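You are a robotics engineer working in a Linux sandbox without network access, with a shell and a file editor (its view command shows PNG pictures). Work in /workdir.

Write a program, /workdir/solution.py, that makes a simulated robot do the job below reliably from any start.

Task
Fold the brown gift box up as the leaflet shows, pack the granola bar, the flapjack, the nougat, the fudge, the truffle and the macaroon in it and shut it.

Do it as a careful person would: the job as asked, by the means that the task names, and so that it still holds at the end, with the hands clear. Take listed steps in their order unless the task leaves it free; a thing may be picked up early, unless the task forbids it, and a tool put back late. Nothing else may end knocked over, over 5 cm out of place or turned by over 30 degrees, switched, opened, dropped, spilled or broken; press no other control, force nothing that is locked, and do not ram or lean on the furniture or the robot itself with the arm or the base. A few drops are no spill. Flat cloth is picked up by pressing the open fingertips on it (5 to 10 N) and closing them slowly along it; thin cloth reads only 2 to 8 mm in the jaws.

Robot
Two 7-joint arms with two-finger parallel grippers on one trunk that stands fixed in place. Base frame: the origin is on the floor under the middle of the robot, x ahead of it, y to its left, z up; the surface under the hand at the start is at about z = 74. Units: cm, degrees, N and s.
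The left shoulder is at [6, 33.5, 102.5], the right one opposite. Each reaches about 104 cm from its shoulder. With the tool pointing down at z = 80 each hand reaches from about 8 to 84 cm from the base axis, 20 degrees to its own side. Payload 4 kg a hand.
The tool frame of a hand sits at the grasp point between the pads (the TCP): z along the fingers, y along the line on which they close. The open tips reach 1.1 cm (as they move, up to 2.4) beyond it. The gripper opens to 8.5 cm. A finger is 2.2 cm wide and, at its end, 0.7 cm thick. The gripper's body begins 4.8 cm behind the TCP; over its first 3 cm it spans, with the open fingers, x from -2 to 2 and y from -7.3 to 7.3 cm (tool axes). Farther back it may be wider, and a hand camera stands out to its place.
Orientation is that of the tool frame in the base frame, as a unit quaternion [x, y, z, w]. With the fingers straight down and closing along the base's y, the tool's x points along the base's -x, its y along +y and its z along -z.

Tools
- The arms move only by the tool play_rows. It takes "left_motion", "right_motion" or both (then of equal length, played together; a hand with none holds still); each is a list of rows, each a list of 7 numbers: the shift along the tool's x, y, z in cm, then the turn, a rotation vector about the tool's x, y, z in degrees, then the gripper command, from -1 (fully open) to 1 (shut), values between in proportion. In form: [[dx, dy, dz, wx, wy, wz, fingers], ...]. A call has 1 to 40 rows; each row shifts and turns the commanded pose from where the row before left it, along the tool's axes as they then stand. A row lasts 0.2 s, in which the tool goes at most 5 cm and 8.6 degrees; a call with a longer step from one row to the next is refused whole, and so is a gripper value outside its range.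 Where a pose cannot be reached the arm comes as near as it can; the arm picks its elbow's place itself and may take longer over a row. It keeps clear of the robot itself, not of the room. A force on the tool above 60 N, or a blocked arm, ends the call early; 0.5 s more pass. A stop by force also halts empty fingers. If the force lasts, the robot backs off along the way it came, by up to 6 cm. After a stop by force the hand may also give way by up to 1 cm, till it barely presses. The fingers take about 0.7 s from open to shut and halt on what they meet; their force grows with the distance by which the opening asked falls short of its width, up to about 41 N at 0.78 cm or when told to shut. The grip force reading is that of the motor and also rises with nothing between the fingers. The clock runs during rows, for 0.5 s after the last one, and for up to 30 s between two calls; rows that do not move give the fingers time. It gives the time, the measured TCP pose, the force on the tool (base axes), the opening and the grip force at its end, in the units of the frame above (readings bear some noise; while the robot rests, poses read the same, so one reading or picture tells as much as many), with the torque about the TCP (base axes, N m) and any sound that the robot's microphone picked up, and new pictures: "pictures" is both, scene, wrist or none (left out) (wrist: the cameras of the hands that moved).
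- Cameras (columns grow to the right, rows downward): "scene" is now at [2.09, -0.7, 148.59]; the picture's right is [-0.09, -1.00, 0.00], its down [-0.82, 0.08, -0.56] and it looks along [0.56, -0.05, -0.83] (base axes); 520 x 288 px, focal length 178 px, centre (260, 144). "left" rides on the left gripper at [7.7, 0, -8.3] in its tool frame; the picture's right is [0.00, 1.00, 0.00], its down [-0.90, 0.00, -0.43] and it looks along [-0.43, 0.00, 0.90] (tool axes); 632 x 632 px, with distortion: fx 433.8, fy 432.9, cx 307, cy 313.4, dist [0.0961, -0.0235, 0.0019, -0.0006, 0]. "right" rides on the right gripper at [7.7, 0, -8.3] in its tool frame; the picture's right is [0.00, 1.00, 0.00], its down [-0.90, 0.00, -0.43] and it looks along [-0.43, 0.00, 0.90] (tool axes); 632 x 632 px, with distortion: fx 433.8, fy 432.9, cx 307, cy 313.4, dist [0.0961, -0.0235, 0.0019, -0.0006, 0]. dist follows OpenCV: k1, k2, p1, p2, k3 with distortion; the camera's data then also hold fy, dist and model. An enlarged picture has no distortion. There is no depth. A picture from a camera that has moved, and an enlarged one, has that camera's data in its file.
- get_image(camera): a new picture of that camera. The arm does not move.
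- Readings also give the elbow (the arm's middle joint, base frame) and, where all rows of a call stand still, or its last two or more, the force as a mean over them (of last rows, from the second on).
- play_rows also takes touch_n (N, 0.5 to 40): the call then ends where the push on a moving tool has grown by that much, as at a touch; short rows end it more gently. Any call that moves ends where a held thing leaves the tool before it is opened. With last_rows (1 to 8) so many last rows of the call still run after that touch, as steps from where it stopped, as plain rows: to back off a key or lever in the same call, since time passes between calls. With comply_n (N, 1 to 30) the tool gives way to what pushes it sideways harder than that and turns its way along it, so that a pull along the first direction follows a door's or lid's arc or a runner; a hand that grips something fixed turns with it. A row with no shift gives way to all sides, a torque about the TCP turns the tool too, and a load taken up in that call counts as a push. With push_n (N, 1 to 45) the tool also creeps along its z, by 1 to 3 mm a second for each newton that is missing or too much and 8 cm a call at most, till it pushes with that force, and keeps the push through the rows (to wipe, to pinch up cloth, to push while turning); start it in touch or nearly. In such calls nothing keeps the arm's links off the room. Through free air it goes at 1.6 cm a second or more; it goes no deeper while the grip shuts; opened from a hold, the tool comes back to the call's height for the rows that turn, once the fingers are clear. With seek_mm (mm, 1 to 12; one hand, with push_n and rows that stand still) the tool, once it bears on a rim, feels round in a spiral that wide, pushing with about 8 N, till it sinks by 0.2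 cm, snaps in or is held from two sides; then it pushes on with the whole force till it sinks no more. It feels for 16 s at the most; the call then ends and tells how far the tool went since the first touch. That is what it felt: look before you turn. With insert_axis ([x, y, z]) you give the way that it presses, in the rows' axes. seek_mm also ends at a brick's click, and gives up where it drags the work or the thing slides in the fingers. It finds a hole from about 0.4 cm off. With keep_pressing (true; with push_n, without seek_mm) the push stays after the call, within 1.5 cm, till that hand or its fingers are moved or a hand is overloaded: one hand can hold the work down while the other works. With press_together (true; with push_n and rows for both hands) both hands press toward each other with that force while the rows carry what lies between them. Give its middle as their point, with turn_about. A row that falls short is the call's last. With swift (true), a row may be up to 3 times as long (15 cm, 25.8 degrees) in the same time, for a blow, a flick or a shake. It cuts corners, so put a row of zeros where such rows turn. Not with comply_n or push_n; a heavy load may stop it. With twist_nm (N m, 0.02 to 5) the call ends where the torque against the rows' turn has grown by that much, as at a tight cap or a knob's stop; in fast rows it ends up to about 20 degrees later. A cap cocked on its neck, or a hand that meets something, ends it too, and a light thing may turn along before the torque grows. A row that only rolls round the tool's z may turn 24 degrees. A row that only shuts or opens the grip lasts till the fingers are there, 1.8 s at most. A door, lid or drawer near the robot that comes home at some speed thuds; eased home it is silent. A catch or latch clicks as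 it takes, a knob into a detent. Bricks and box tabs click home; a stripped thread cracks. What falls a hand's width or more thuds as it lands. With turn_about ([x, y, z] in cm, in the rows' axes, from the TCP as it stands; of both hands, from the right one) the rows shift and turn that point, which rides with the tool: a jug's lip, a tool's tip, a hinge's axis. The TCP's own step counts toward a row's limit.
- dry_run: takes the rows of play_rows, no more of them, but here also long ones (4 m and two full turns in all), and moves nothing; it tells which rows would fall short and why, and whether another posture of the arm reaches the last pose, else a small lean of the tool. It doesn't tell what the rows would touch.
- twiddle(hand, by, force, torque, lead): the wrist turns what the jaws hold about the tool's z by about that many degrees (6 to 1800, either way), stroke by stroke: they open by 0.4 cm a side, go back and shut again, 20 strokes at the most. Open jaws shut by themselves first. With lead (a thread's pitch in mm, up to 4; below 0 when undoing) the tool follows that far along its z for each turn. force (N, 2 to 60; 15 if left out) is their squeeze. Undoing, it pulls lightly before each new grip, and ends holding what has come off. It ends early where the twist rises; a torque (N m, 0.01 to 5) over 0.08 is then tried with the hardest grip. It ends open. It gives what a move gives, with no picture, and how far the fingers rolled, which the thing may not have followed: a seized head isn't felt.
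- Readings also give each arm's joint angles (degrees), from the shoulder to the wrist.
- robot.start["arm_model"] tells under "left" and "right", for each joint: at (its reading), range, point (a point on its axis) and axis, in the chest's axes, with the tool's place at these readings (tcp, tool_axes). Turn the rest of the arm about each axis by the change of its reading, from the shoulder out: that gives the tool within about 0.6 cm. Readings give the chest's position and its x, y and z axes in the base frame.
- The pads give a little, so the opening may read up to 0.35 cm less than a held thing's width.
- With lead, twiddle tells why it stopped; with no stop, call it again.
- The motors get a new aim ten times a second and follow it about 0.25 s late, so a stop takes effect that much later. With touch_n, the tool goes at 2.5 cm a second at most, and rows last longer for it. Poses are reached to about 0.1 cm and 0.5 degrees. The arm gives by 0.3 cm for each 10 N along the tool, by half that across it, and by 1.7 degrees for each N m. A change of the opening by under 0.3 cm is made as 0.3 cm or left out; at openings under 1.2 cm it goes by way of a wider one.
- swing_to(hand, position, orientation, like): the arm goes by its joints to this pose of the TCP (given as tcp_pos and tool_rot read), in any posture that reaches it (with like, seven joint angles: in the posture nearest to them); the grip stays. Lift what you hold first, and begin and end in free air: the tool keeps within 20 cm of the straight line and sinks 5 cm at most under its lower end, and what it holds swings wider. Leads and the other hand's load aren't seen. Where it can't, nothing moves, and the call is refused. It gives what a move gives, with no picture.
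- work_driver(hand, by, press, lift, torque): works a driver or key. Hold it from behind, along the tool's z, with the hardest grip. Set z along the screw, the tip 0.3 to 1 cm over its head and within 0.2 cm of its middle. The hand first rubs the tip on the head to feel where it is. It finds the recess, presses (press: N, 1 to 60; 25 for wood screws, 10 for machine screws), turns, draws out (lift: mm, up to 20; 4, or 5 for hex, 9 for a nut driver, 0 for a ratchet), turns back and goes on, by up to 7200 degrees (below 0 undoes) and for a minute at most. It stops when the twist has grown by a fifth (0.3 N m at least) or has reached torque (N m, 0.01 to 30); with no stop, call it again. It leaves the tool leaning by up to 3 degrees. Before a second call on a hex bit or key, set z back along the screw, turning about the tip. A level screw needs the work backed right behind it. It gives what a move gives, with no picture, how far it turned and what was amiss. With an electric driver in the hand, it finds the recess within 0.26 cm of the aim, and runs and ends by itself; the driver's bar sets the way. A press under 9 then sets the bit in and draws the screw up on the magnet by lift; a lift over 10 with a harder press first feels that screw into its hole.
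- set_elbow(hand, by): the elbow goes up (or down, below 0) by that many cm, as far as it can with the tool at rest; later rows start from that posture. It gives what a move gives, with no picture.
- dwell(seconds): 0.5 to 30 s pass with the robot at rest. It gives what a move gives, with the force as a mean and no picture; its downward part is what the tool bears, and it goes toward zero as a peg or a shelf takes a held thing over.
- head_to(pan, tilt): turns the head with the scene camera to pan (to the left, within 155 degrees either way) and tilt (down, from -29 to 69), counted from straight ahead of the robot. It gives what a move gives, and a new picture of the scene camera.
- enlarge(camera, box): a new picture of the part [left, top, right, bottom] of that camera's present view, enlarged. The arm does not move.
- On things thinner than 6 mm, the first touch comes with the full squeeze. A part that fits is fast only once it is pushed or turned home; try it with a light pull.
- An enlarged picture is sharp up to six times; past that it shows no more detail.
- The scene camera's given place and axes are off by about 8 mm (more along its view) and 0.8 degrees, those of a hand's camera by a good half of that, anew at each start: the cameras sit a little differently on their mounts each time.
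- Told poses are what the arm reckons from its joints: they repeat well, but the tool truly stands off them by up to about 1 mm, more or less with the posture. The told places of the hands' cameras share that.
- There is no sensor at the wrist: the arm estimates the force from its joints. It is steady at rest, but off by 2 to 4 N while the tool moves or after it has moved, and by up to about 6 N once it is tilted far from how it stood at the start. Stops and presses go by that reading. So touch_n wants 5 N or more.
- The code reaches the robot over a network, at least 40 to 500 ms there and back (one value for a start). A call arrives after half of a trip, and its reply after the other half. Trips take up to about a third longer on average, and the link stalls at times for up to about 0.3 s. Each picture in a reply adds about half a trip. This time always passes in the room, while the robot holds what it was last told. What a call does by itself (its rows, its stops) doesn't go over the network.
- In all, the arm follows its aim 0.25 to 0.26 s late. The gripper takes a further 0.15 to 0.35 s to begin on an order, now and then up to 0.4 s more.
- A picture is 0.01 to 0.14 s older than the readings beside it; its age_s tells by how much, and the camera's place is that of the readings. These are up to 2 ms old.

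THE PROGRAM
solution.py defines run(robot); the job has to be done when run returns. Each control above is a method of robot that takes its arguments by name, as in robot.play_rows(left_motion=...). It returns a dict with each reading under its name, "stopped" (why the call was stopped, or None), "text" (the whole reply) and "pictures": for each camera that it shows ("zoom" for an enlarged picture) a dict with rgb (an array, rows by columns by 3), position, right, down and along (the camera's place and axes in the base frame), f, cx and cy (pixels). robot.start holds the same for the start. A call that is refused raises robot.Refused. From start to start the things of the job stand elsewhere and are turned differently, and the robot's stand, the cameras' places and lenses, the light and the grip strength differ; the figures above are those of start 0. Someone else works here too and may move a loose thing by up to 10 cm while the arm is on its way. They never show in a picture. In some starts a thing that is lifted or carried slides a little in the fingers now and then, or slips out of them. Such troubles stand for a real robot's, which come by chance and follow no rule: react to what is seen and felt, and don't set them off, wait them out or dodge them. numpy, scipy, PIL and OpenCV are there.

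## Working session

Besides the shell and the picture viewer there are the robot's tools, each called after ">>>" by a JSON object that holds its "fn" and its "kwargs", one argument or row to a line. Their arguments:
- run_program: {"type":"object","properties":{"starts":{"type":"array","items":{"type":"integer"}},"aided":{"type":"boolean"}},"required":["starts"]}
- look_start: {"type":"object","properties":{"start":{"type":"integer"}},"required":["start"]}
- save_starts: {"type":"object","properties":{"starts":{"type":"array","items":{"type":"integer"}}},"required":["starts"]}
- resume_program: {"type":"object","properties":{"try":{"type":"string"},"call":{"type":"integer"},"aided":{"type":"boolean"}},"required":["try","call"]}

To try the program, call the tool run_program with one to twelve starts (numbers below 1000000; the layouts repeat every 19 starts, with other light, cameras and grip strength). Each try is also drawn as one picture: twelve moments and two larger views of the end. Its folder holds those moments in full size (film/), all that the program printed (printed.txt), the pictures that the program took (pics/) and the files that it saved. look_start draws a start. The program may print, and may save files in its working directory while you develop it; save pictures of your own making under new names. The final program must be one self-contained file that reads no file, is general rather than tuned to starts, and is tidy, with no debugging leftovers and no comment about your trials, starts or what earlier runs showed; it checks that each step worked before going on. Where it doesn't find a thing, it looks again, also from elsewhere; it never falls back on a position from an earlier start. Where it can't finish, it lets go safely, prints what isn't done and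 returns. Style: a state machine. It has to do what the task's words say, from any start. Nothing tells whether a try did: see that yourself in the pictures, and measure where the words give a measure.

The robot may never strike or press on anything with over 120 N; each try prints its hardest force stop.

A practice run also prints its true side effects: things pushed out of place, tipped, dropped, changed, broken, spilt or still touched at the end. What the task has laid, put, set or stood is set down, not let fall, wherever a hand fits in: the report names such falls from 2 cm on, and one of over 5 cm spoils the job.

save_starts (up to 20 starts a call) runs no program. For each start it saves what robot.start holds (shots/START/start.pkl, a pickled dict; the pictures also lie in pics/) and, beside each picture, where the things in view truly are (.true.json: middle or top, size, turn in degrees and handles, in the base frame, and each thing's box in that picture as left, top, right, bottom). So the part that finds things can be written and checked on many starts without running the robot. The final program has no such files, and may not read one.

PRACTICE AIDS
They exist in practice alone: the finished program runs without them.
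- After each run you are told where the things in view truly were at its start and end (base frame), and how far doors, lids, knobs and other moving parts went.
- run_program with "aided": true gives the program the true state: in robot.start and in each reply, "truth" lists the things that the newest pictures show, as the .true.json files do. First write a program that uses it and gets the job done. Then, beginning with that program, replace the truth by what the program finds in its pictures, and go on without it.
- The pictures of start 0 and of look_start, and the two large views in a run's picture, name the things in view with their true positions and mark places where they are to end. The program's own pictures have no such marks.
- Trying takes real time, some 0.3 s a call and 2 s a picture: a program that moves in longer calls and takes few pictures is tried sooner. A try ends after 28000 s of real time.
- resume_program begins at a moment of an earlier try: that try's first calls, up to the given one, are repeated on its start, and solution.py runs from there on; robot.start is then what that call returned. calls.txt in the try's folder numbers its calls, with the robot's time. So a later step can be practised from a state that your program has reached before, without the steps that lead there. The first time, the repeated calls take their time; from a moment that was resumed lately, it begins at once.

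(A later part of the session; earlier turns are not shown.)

```bash
cd /workdir && ls sol dev && wc -l sol/*.py
```

```text
dev:
aid.py
core.py
e1.py
e10.py
e11.py
e12.py
e13.py
e14.py
e15.py
e16.py
e17.py
e2.py
e3.py
e4.py
e5.py
e6.py
e7.py
e8.py
e9.py
ed.py
kin.py
lib0.py
mk
mont
mv
off.py
pr
spy.py
t1.py
util.py
x1.py

sol:
a_geometry.py
b_arms.py
c_blank.py
d_view.py
e_boxfit.py
g_eyes.py
h_folding.py
k_job.py
   88 sol/a_geometry.py
  183 sol/b_arms.py
   78 sol/c_blank.py
  101 sol/d_view.py
  150 sol/e_boxfit.py
  111 sol/g_eyes.py
  302 sol/h_folding.py
  150 sol/k_job.py
 1163 total
```

```bash
cd /workdir && cat sol/a_geometry.py sol/b_arms.py
```

```text
"""Folds the gift box as its leaflet shows, packs the six sweets and shuts it.

The job is a state machine: every round looks at the table, picks the first state whose work is
not done yet and runs it. Lengths are in cm, angles in degrees, forces in N.
"""
import re
from collections import Counter, namedtuple
from itertools import product

import cv2
import numpy as np
from scipy import ndimage
from scipy.optimize import least_squares
from scipy.spatial import cKDTree
from scipy.spatial.transform import Rotation

X, Y, Z = np.eye(3)
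HANDS = ("left", "right")
TABLE_HEIGHT = 74.0


class Setback(Exception):
    """A state cannot go on as planned: the hands withdraw and the table is looked at again."""


# ---------------------------------------------------------------------------------- geometry

def unit(v):
    v = np.asarray(v, float)
    return v / np.linalg.norm(v, axis=-1, keepdims=True)


def cos_sin(degrees):
    return np.cos(np.radians(degrees)), np.sin(np.radians(degrees))


def wrap(degrees):
    return (degrees + 180.0) % 360.0 - 180.0


def azimuth(v):
    return np.degrees(np.arctan2(v[1], v[0]))


def heading(degrees):
    return np.array([*cos_sin(degrees), 0.0])


def rotation(vector):
    return Rotation.from_rotvec(vector, degrees=True).as_matrix()


def rotation_vector(matrix):
    return Rotation.from_matrix(matrix).as_rotvec(degrees=True)


def sweep(first, last, step):
    """Evenly spaced values from first to last, at most step apart."""
    return np.linspace(first, last, int(np.ceil(abs(last - first) / step)) + 1)


class Frame:
    """A level frame on the table top; side = -1 mirrors its y axis."""

    def __init__(self, x=0.0, y=0.0, yaw=0.0, side=1):
        self.place, self.side = np.array([x, y, yaw], float), side
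        self.origin, self.yaw = np.array([x, y, TABLE_HEIGHT]), yaw
        self.axes = np.column_stack([heading(yaw), side * heading(yaw + 90), Z])

    def moved(self, by):
        return Frame(*(self.place + by), self.side)

    def world(self, points):
        return self.origin + np.asarray(points, float) @ self.axes.T

    def local(self, points):
        return (np.asarray(points, float) - self.origin) @ self.axes

    def pose(self, tip, gap=0.0, camera=X, along=-Z):
        """The hand with the point between its tips at tip and its camera on the given side."""
        z = unit(self.axes @ along)
        y = unit(np.cross(z, self.axes @ camera))
        return Pose(self.world(tip) - z * tip_length(gap), np.column_stack([np.cross(y, z), y, z]), gap)


TABLE = Frame()


# ---------------------------------------------------------------------------------- the arms

Pose = namedtuple("Pose", "pos rot gap")
FULL_GAP = 8.5
PAD_HALF_WIDTH, PAD_THICKNESS = 1.1, 0.65
SHOULDER = {"left": np.array([6.0, 33.5, 102.5]), "right": np.array([6.0, -33.5, 102.5])}
HAND_LENGTH, WRIST_REACH = 30.95, 71.0


class Slipped(Setback):
    """What the hand carried has left it."""


def tip_length(gap):
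    """How far the finger tips reach beyond the TCP at an opening."""
    return float(np.interp(gap, [1, 2.5, 4, 5, 6, 7, 8, 8.5], [2.4, 2.35, 2.2, 2.05, 1.87, 1.62, 1.29, 1.1]))


def tip_of(pose):
    return pose.pos + pose.rot[:, 2] * tip_length(pose.gap)


def wrist_of(pose):
    return pose.pos - pose.rot[:, 2] * HAND_LENGTH


def shifted(pose, by):
    return pose._replace(pos=pose.pos + by)


def raised(pose, height):
    """The pose with its tips at least that high over the table."""
    return shifted(pose, Z * max(0.0, TABLE_HEIGHT + height - tip_of(pose)[2]))


def leaning(toward, degrees):
    """Direction of the fingers of a hand whose wrist leans that far toward a level direction."""
    c, s = cos_sin(degrees)
    return -c * Z - s * unit(toward)


def hand_balls(pose):
    """Balls (x, y, z, radius) that together hold the fingers, the gripper and its camera."""
    half = pose.gap / 2
    finger = [(half + 0.6, 0.9, 1.0), (half + 0.8, 2.8, 1.2), (half + 1.6, 5.6, 1.7), (4 + 0.3 * half, 8.6, 2.2)]
    balls = np.array([(0, side * y, -back, radius) for y, back, radius in finger for side in (-1, 1)]
                     + [(-1, 0, -13, 4.5), (8.3, 0, -12.6, 3.2), (1, 0, -19, 6), (0, 0, -26, 5), (0, 0, -33, 5.5)])
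    return np.c_[tip_of(pose) + balls[:, :3] @ pose.rot.T, balls[:, 3]]


def lean_and_roll(hand, pose):
    """Splits an orientation into a lean and the camera's bearing, counted away from the shoulder."""
    z = pose.rot[:, 2]
    axis = np.cross(-Z, z)
    lean = axis / max(np.linalg.norm(axis), 1e-9) * np.degrees(np.arccos(np.clip(-z[2], -1, 1)))
    outward = azimuth(pose.pos - SHOULDER[hand])
    return lean, outward + wrap(azimuth(rotation(-lean) @ pose.rot[:, 0]) - outward)


def glide(hand, start, end):
    """Poses from start to end that roll the way the wrist's range allows."""
    (lean0, roll0), (lean1, roll1) = lean_and_roll(hand, start), lean_and_roll(hand, end)
    poses = []
    for t in np.linspace(0, 1, 2 + int(abs(roll1 - roll0) // 60))[1:]:
        camera = heading(roll0 + t * (roll1 - roll0))
        upright = np.column_stack([camera, np.cross(-Z, camera), -Z])
        rot = rotation(lean0 + t * (lean1 - lean0)) @ upright
        poses.append(Pose(start.pos + t * (end.pos - start.pos), rot, end.gap))
    return poses


def in_steps(start, path, step):
    """The path cut into steps that fit into one row each."""
    poses = []
    for end in path:
        spin = rotation_vector(start.rot.T @ end.rot)
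        count = int(max(1, np.ceil(np.linalg.norm(end.pos - start.pos) / step), np.ceil(np.linalg.norm(spin) / 8.4)))
        for t in np.arange(1, count + 1) / count:
            poses.append(Pose(start.pos + t * (end.pos - start.pos), start.rot @ rotation(spin * t), end.gap))
        start = end
    return poses


class Arms:
    """Plays paths of poses on the robot and keeps the commanded poses and the last readings."""

    # Out of the head camera's way, with the elbows turned in, away from anything beside the robot.
    HOME = {"left": TABLE.pose((45, 38, 24)), "right": TABLE.pose((45, -31, 24))}
    POSTURE = {"left": [15, 14, 29, 99, -8, 68, 14], "right": [50, 20, 62, 100, -18, 71, 16]}

    def __init__(self, robot):
        self.robot, self.reading = robot, robot.start
        self.aim = {hand: self.measured(hand) for hand in HANDS}
        self.clicks = 0

    def measured(self, hand):
        rot = Rotation.from_quat(self.reading[hand + "_tool_rot"]).as_matrix()
        gap = float(np.clip(self.reading[hand + "_opening"], 0, FULL_GAP))
        return Pose(np.array(self.reading[hand + "_tcp_pos"], float), rot, gap)

    def lag(self, hand):
        """How far the hand is held back from its aim."""
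        return self.measured(hand).pos - self.aim[hand].pos

    def balls(self, hand):
        """Balls that hold the hand and its forearm."""
        pose = self.measured(hand)
        forearm = np.linspace(wrist_of(pose), self.reading[hand + "_elbow"], 9)
        return np.vstack([hand_balls(pose), np.c_[forearm, np.full(9, 5.0)]])

    def play(self, paths, step=4.5, rest=0, carrying=False):
        """Moves the hands together along their paths and rests for some rows at the end."""
        poses = {hand: in_steps(self.aim[hand], path, step) + path[-1:] * rest for hand, path in paths.items()}
        count = min(40, max(map(len, poses.values())))
        motions = {hand + "_motion": [self._row(hand, path[min(i, len(path) - 1)]) for i in range(count)]
                   for hand, path in poses.items()}
        self._note(self.robot.play_rows(**motions))

        stop = self.reading["stopped"] or ""
        slack = [hand for hand in HANDS if f"({hand} hand)" in stop or self._fell_short(hand)]
        for hand in slack:
            poses.setdefault(hand, [self.aim[hand]])
            self.aim[hand] = self.measured(hand)._replace(gap=self.aim[hand].gap)
        if "left the tool" in stop:
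            if carrying:
                raise Slipped(stop)
            # Card that springs off a finger ends a call too; the path simply goes on.
            row = re.search(r"row (\d+)", stop)
            count = max(1, int(row[1])) if row else count
        elif stop or slack:
            raise Setback(stop or f"the {slack[0]} hand cannot get there")

        ahead = {hand: path[count:] or path[-1:] for hand, path in poses.items() if path[count:] or hand in slack}
        if ahead:
            self.play(ahead, 4.9, carrying=carrying)

    def move(self, hand, path, **options):
        self.play({hand: path}, **options)

    def route(self, hand, goal, height):
        """A path up to a height of the tips, over to above the goal and down onto it."""
        up = raised(self.aim[hand], height)
        return [up, *glide(hand, up, raised(goal, height)), goal]

    def go_home(self, heights):
        away = [hand for hand in heights if self.aim[hand] is not self.HOME[hand]]
        if away:
            self.play({hand: self.route(hand, self.HOME[hand], heights[hand]) for hand in away})
        for hand in away:
            drift = np.subtract(self.reading[hand + "_joint angles"], self.POSTURE[hand])
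            if np.abs(drift).max() > 12 or np.linalg.norm(self.lag(hand)) > 0.2:
                self.swing_home(hand)
            self.aim[hand] = self.HOME[hand]

    def swing_home(self, hand):
        home = self.HOME[hand]
        self._note(self.robot.swing_to(hand=hand, position=home.pos.tolist(), like=self.POSTURE[hand],
                                       orientation=Rotation.from_matrix(home.rot).as_quat().tolist()))
        if self.reading["stopped"]:
            self.aim[hand] = self.measured(hand)
            raise Setback(self.reading["stopped"])
        self.aim[hand] = home._replace(gap=self.aim[hand].gap)

    def wait(self, seconds):
        self._note(self.robot.dwell(seconds=seconds))

    def _row(self, hand, new):
        old, self.aim[hand] = self.aim[hand], new
        grip = np.clip(1 - 2 * new.gap / FULL_GAP, -1, 1)
        return [float(v) for v in (*(old.rot.T @ (new.pos - old.pos)), *rotation_vector(old.rot.T @ new.rot), grip)]

    def _note(self, reading):
        self.reading = reading
        self.clicks += sum(line.count("click") for line in reading["text"].splitlines() if line.startswith("heard"))

    def _fell_short(self, hand):
        """Whether the robot has given up the aim, rather than being held back from it by a load."""
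        twist = np.linalg.norm(rotation_vector(self.aim[hand].rot.T @ self.measured(hand).rot))
        load = np.linalg.norm(self.reading[hand + "_wrist_force"])
        return (hand + " hand out of reach" in self.reading["text"]
                or np.linalg.norm(self.lag(hand)) > 0.5 + 0.09 * load or twist > 1.5 + 0.2 * load)
```

```bash
cd /workdir && cat sol/c_blank.py sol/d_view.py sol/e_boxfit.py
```

```text
# ---------------------------------------------------------------------------------- the box
# Box frame: the origin lies under the middle of the base, x points away from the robot and y
# toward the lid. A panel turns up about a line through its hinge point, square to "out".

Panel = namedtuple("Panel", "parent hinge out corners")
Slab = namedtuple("Slab", "rot shift")
CARD = 0.3
WALL = 4.85
ENDS = {"far": 1, "near": -1}


def cut_blank():
    def panel(parent, hinge, out, corners):
        return Panel(parent, np.array([*hinge, CARD / 2]), out, np.array([(*c, CARD / 2) for c in corners]))

    def strip(parent, y0, half0, y1, half1):
        return panel(parent, (0, y0), np.sign(y1 - y0) * Y, [(half0, y0), (half1, y1), (-half1, y1), (-half0, y0)])

    panels = {
        "base": strip(None, 8.15, 8.65, -8.15, 8.65),
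        "front wall": strip("base", -8.15, 8.8, -12.95, 8.8),
        "wall top": strip("front wall", -12.95, 8.4, -13.65, 8.4),
        "inner wall": strip("wall top", -13.65, 8.35, -18.35, 8.1),
        "back wall": strip(None, 8.15, 8.65, 12.95, 8.65),
        "lid": strip("back wall", 12.95, 8.2, 28.26, 8.2),
        "flap": strip("lid", 28.26, 7.7, 32.25, 6.6),
    }
    side = [(8.65, -7.83), (13.5, -7.83), (13.5, 7.83), (8.65, 7.83)]
    wing = [(8.2, 13.4), (9.65, 13.85), (10.7, 14.8), (12.2, 17.8), (12.2, 26.0), (8.2, 27.6)]
    for end, sx in ENDS.items():
        panels[end + " side"] = panel("base", (8.65 * sx, 0), sx * X, np.multiply(side, (sx, 1)))
        panels[end + " wing"] = panel("lid", (8.2 * sx, 21.9), sx * X, np.multiply(wing, (sx, 1)))
        for row, sy, tip in (("front", -1, 13.85), ("back", 1, 13.33)):
            ear = [(8.95, 7.83), (13.33, 7.83), (13.33, tip - 1.9), (12.33, tip), (8.95, tip)]
            panels[f"{end} {row} ear"] = panel(end + " side", (11.1 * sx, 7.83 * sy), sy * Y, np.multiply(ear, (sx, sy)))
    return panels


PANELS = cut_blank()


def rim_of(panel):
    """Points round a panel, the outward direction at each, and whether the card is cut there."""
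    points, outward = [], []
    for a, b in zip(panel.corners, np.roll(panel.corners, -1, axis=0)):
        out = unit(np.cross(b - a, Z))
        count = round(np.linalg.norm(b - a) / 0.6)
        points += [a + (b - a) * (i + 0.5) / count for i in range(count)]
        outward += [out * np.sign(out @ (a - panel.corners.mean(axis=0)))] * count
    outlines = [np.float32(other.corners[:, :2]) for other in PANELS.values()]
    cut = [all(cv2.pointPolygonTest(outline, (p + 0.05 * out)[:2], False) < 0 for outline in outlines)
           for p, out in zip(points, outward)]
    return np.array(points), np.array(outward), np.array(cut)


RIMS = {name: rim_of(panel) for name, panel in PANELS.items()}


def fold_up(angles):
    """How each panel has moved from the flat blank at these hinge angles."""
    slabs = {}
    for name, panel in PANELS.items():
        parent = slabs.get(panel.parent, Slab(np.eye(3), np.zeros(3)))
        rot = parent.rot @ rotation(np.array([panel.out[1], -panel.out[0], 0]) * angles[name])
        slabs[name] = Slab(rot, parent.shift + (parent.rot - rot) @ panel.hinge)
    return slabs


def carried(slab, points):
    return points @ slab.rot.T + slab.shift


def solids_of(slabs):
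    """The corners of every panel, with the card's thickness."""
    return [carried(slab, np.vstack([PANELS[name].corners + Z * z for z in (-CARD / 2, CARD / 2)]))
            for name, slab in slabs.items()]


# ---------------------------------------------------------------------------------- pictures

def tones(rgb):
    """Per pixel: a redness that shadows hardly change, yellowness, and brightness, as logarithms."""
    red, green, blue = cv2.split(np.log(cv2.GaussianBlur(np.float32(rgb), (0, 0), 0.8) + 4))
    return np.dstack([red - green - 0.35 * (green - blue), green - blue, green])


def read_at(image, pixels, outside=0.0):
    return ndimage.map_coordinates(np.float32(image), [pixels[..., 1], pixels[..., 0]], order=1, cval=outside)


class Camera:
    """What is learned about a camera: how far off its mount is, and how the table looks in it."""

    def __init__(self):
        self.mount = np.zeros(6)
        self.table_tone = None


class View:
    """A picture, with its colours counted from the table's."""

    def __init__(self, picture, camera, hidden=()):
        self.picture, self.camera = picture, camera
        self.shape = picture["rgb"].shape[:2]
        self.remount(camera.mount)
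        tone = tones(picture["rgb"])
        if camera.table_tone is None:
            lit = tone[tone[..., 2] > np.median(tone[..., 2]) - 0.2]
            camera.table_tone = np.median(lit[lit[:, 0] < np.percentile(lit[:, 0], 8) + 0.04], axis=0)
        self.red, self.yellow, self.light = cv2.split(np.float32(tone - camera.table_tone))
        self.open = ~self._covered(hidden)
        self.table = self.open & (self.red < 0.06) & (self.red > -0.15) & (self.light > -1.3)
        self.card = self.open & (self.red > 0.1) & (self.red < 0.27) & (self.yellow > 0.07) & (self.light > -1.6)

    def remount(self, mount):
        axes = np.column_stack([self.picture[key] for key in ("right", "down", "along")])
        self.eye = np.array(self.picture["position"]) + axes @ mount[:3]
        self.axes = axes @ rotation(mount[3:])

    def project(self, points):
        lens = self.picture
        seen = (points - self.eye) @ self.axes
        x, y = np.moveaxis(np.clip(seen[..., :2] / np.maximum(seen[..., 2:], 1e-3), -1.6, 1.6), -1, 0)
        if lens.get("dist") is None:
            return np.stack([lens["cx"] + lens["f"] * x, lens["cy"] + lens["f"] * y], -1) - 0.5
        k1, k2, p1, p2, k3 = lens["dist"]
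        r = x * x + y * y
        gain = 1 + r * (k1 + r * (k2 + r * k3))
        x, y = x * gain + 2 * p1 * x * y + p2 * (r + 2 * x * x), y * gain + p1 * (r + 2 * y * y) + 2 * p2 * x * y
        return np.stack([lens["cx"] + lens["f"] * x, lens["cy"] + lens["fy"] * y], -1)

    def pixels_per_cm(self, points):
        return self.picture["f"] / np.maximum((points - self.eye) @ self.axes[:, 2], 1.0)

    def _covered(self, balls):
        mask = np.zeros(self.shape, np.uint8)
        for *centre, radius in balls:
            if (centre - self.eye) @ self.axes[:, 2] > 3 * radius:
                paint(mask, [self.project(centre + radius * BALL)])
        return mask > 0

    def silhouette(self, frame, solids):
        return paint(np.zeros(self.shape, np.uint8), [self.project(frame.world(solid)) for solid in solids])

    def cast(self, points):
        """Where on the table top the points appear to lie."""
        rays = points - self.eye
        return (self.eye + rays * (TABLE_HEIGHT - self.eye[2]) / rays[..., 2:])[..., :2]

    def plan(self, image, xs, ys):
        """The image laid out on the table top, with rows at xs and columns at ys."""
        return read_at(image, self.project(np.dstack(np.broadcast_arrays(xs[:, None], ys, TABLE_HEIGHT))))

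    def match(self, evidence, frame, solids, reach, turns, cell):
        """The frame near a guess where the solids cover most evidence, and the share they cover."""
        size = max(np.linalg.norm(self.cast(frame.world(s)) - frame.origin[:2], axis=1).max() for s in solids)
        half, shifts = int(1.25 * size / cell), int(reach / cell)
        steps = cell * np.arange(-half - shifts, half + shifts + 1)
        plan = self.plan(evidence, frame.origin[0] + steps, frame.origin[1] + steps)
        fits = []
        for by in turns:
            turned = frame.moved((0, 0, by))
            outlines = [(self.cast(turned.world(s)) - frame.origin[:2])[:, ::-1] / cell + half for s in solids]
            stencil = np.float32(paint(np.zeros((2 * half + 1,) * 2, np.uint8), outlines))
            _, score, _, (column, row) = cv2.minMaxLoc(cv2.matchTemplate(plan, stencil, cv2.TM_CCORR))
            fits.append((score, score / stencil.sum(), turned.moved(((row - shifts) * cell, (column - shifts) * cell, 0))))
        _, share, best = max(fits, key=lambda fit: fit[0])
        return best, share


BALL = unit([p for p in product((-1, 0, 1), repeat=3) if any(p)])


def paint(mask, point_sets):
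    for points in point_sets:
        cv2.fillConvexPoly(mask, cv2.convexHull(np.int32(np.round(16 * points))), 1, shift=4)
    return mask


# ---------------------------------------------------------------------------------- finding the box

Edges = namedtuple("Edges", "panel flat normal found")


def card_evidence(view):
    return np.float32(view.card) - view.table


def find_edges(view, frame, slabs, reach):
    """Pairs points of the box's outline with the nearest place where card gives way to table."""
    parts = []
    for index, (name, slab) in enumerate(slabs.items()):
        flat, outward, _ = RIMS[name]
        middle, ahead, out, up = (view.project(frame.world(carried(slab, flat + by)))
                                  for by in (0, 0.1 * np.cross(outward, Z), 0.1 * outward, Z * CARD / 2))
        normal = unit((ahead - middle)[:, ::-1] * (1, -1) + 1e-9)
        normal *= np.sign(np.sum(normal * (out - middle), axis=1, keepdims=True))
        flat = flat + Z * CARD / 2 * np.sign(np.sum(normal * (up - middle), axis=1, keepdims=True))
        parts.append((np.full(len(flat), index), flat, normal, frame.world(carried(slab, flat))))
    panel, flat, normal, points = map(np.concatenate, zip(*parts))
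    pixels, scale = view.project(points), view.pixels_per_cm(points)[:, None]
    mask = view.silhouette(frame, solids_of(slabs))
    bare = sum(read_at(mask, pixels + normal * (2 + scale * cm), outside=1) for cm in (0, 0.25, 0.5)) < 0.1

    steps = np.arange(-reach - 0.4, reach + 0.41, 0.1)
    line = pixels[:, None] + steps[:, None] * (scale * normal)[:, None]
    red, card, table = (read_at(image, line) for image in (view.red - 0.085, view.card, view.table))
    before, after = red[:, 3:-4], red[:, 4:-3]
    border = (before > 0) & (after <= 0) & (card[:, :-7] > 0.5) & (table[:, 7:] > 0.5)
    offsets = np.where(border, steps[3:-4] + 0.1 * before / np.maximum(before - after, 1e-6), 99.0)
    offset = offsets[np.arange(len(offsets)), np.abs(offsets).argmin(axis=1)]
    keep = bare & (offset < 99)
    return Edges(panel[keep], flat[keep], (normal / scale)[keep], (pixels + offset[:, None] * scale * normal)[keep])


def misfit(view, frame, slabs, edges):
    """How far the model's outline lies from the edges found, in cm."""
    rot, shift = (np.array(part)[edges.panel] for part in zip(*slabs.values()))
    points = frame.world(np.einsum("nij,nj->ni", rot, edges.flat) + shift)
    return np.sum(edges.normal * (view.project(points) - edges.found), axis=1)


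def soften(errors, scale):
    """Errors recast so that a sum of their squares gives little weight to the large ones."""
    return np.sign(errors) * np.sqrt(np.log1p((errors / scale) ** 2))


def fit_box(view, frame, angles, loose=()):
    """Refines the box's place, and the angles of the loose hinges, on its outline."""
    def model(p):
        return frame.moved(p[:3]), {**angles, **{name: angles[name] + by for name, by in zip(loose, p[3:])}}

    def errors(p):
        placed, bent = model(p)
        return np.r_[soften(misfit(view, placed, fold_up(bent), edges), reach / 5), p[:3] / 3, p[3:] / 4]

    p = np.zeros(3 + len(loose))
    for reach in (1.5, 0.8, 0.5):
        edges = find_edges(view, model(p)[0], fold_up(model(p)[1]), reach)
        p = least_squares(errors, p, max_nfev=8).x
    return model(p)


def find_blank(view, flat):
    """The flat blank anywhere within reach, or None."""
    solids = solids_of(fold_up(flat))
    fits = [view.match(card_evidence(view), Frame(45, 0, 0, side), solids, 35, sweep(-90, 90, 3), 0.5) for side in (1, -1)]
    frame, share = max(fits, key=lambda fit: fit[1])
    return fit_box(view, frame, flat)[0] if share > 0.75 else None


def calibrate(views, frame, flat):
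    """Fits the blank's place and the cameras' mounts to all views. Gives the place and the worst misfit."""
    cameras = list(dict.fromkeys(view.camera for view in views))
    slabs = fold_up(flat)

    def misfits(p):
        for camera, mount in zip(cameras, p[3:].reshape(-1, 6)):
            camera.mount = mount.copy()
        for view in views:
            view.remount(view.camera.mount)
        return [misfit(view, frame.moved(p[:3]), slabs, found) for view, found in zip(views, edges)]

    guesses = [view.match(card_evidence(view), frame, solids_of(slabs), 4, [0], 0.25)[0] for view in views]
    edges = [find_edges(view, fit_box(view, guess, flat)[0], slabs, 0.8) for view, guess in zip(views, guesses)]
    p = np.zeros(3 + 6 * len(cameras))
    for scale in (0.5, 0.1, 0.06):
        p = least_squares(lambda q: np.r_[soften(np.concatenate(misfits(q)), scale), q[3:] / 0.25], p, max_nfev=12).x
        misfits(p)
        edges = [find_edges(view, frame.moved(p[:3]), slabs, 0.8) for view in views]
    return frame.moved(p[:3]), max(np.percentile(np.abs(m), 75) if len(m) > 20 else np.inf for m in misfits(p))


def in_sight(eye, slabs, points):
    """Which of the points, given like the eye in the box frame, no panel hides."""
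    seen = np.ones(len(points), bool)
    for name, slab in slabs.items():
        start, end = (eye - slab.shift) @ slab.rot, (points - slab.shift) @ slab.rot
        share = (CARD / 2 - start[2]) / (end[:, 2] - start[2] + 1e-9)
        hits = (start + share[:, None] * (end - start))[:, :2]
        corners = PANELS[name].corners[:, :2]
        seen &= ~((0 < share) & (share < 1) & np.all((corners.min(axis=0) < hits) & (hits < corners.max(axis=0)), axis=1))
    return seen


def branch(name):
    """A panel and all panels that hang on it."""
    return [name] + [part for child, panel in PANELS.items() if panel.parent == name for part in branch(child)]


def flutes(view, frame, slabs, names):
    """How well the panels' cut edges lie on dark, rippled lines, as which corrugated card shows."""
    eye = frame.local(view.eye)
    parts = []
    for name in names:
        flat, outward, cut = RIMS[name]
        slab = slabs[name]
        parts.append((carried(slab, flat[cut]), outward[cut] @ slab.rot.T, np.cross(outward[cut], Z) @ slab.rot.T))
    points, outward, tangent = map(np.concatenate, zip(*parts))
    shown = (np.sum(outward * unit(eye - points), axis=1) > 0.3) & in_sight(eye, slabs, points + 0.1 * outward)
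    points, tangent = frame.world(points[shown]), tangent[shown] @ frame.axes.T
    across = 0.32 * unit(np.cross(tangent, points - view.eye))
    line = points + sweep(-0.4, 0.4, 0.1)[:, None, None] * tangent
    left, middle, right = (read_at(view.light, view.project(line + side * across)) for side in (-1, 0, 1))
    depth = np.minimum(left.mean(axis=0), right.mean(axis=0)) - middle.mean(axis=0)
    ripple = middle.std(axis=0) - np.maximum(left.std(axis=0), right.std(axis=0))
    return np.sum(np.sqrt(np.clip(depth, 0, 0.4) * np.clip(ripple, 0, 0.1)) * read_at(view.open, view.project(points)))


def measure_hinge(view, frame, angles, name, low, high):
    """The angle of one hinge that agrees best with the picture; among equals, the nearest to the present."""
    evidence = card_evidence(view) / view.pixels_per_cm(frame.origin) ** 2
    moving = branch(name)

    def score(angle):
        slabs = fold_up({**angles, name: angle})
        area = np.vdot(evidence, view.silhouette(frame, solids_of(slabs)))
        return area + 5 * flutes(view, frame, slabs, moving) - 0.01 * abs(angle - angles[name])

    return max(sweep(low, high, 1.5), key=score)


def missing_card(view, frame, angles):
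    """The area in which the picture shows table where the model has card, in square cm."""
    scale = view.pixels_per_cm(frame.origin)
    inner = cv2.distanceTransform(view.silhouette(frame, solids_of(fold_up(angles))), cv2.DIST_L2, 3) > 0.5 * scale
    return ndimage.binary_opening(inner & view.table, iterations=max(1, round(0.3 * scale))).sum() / scale ** 2
```

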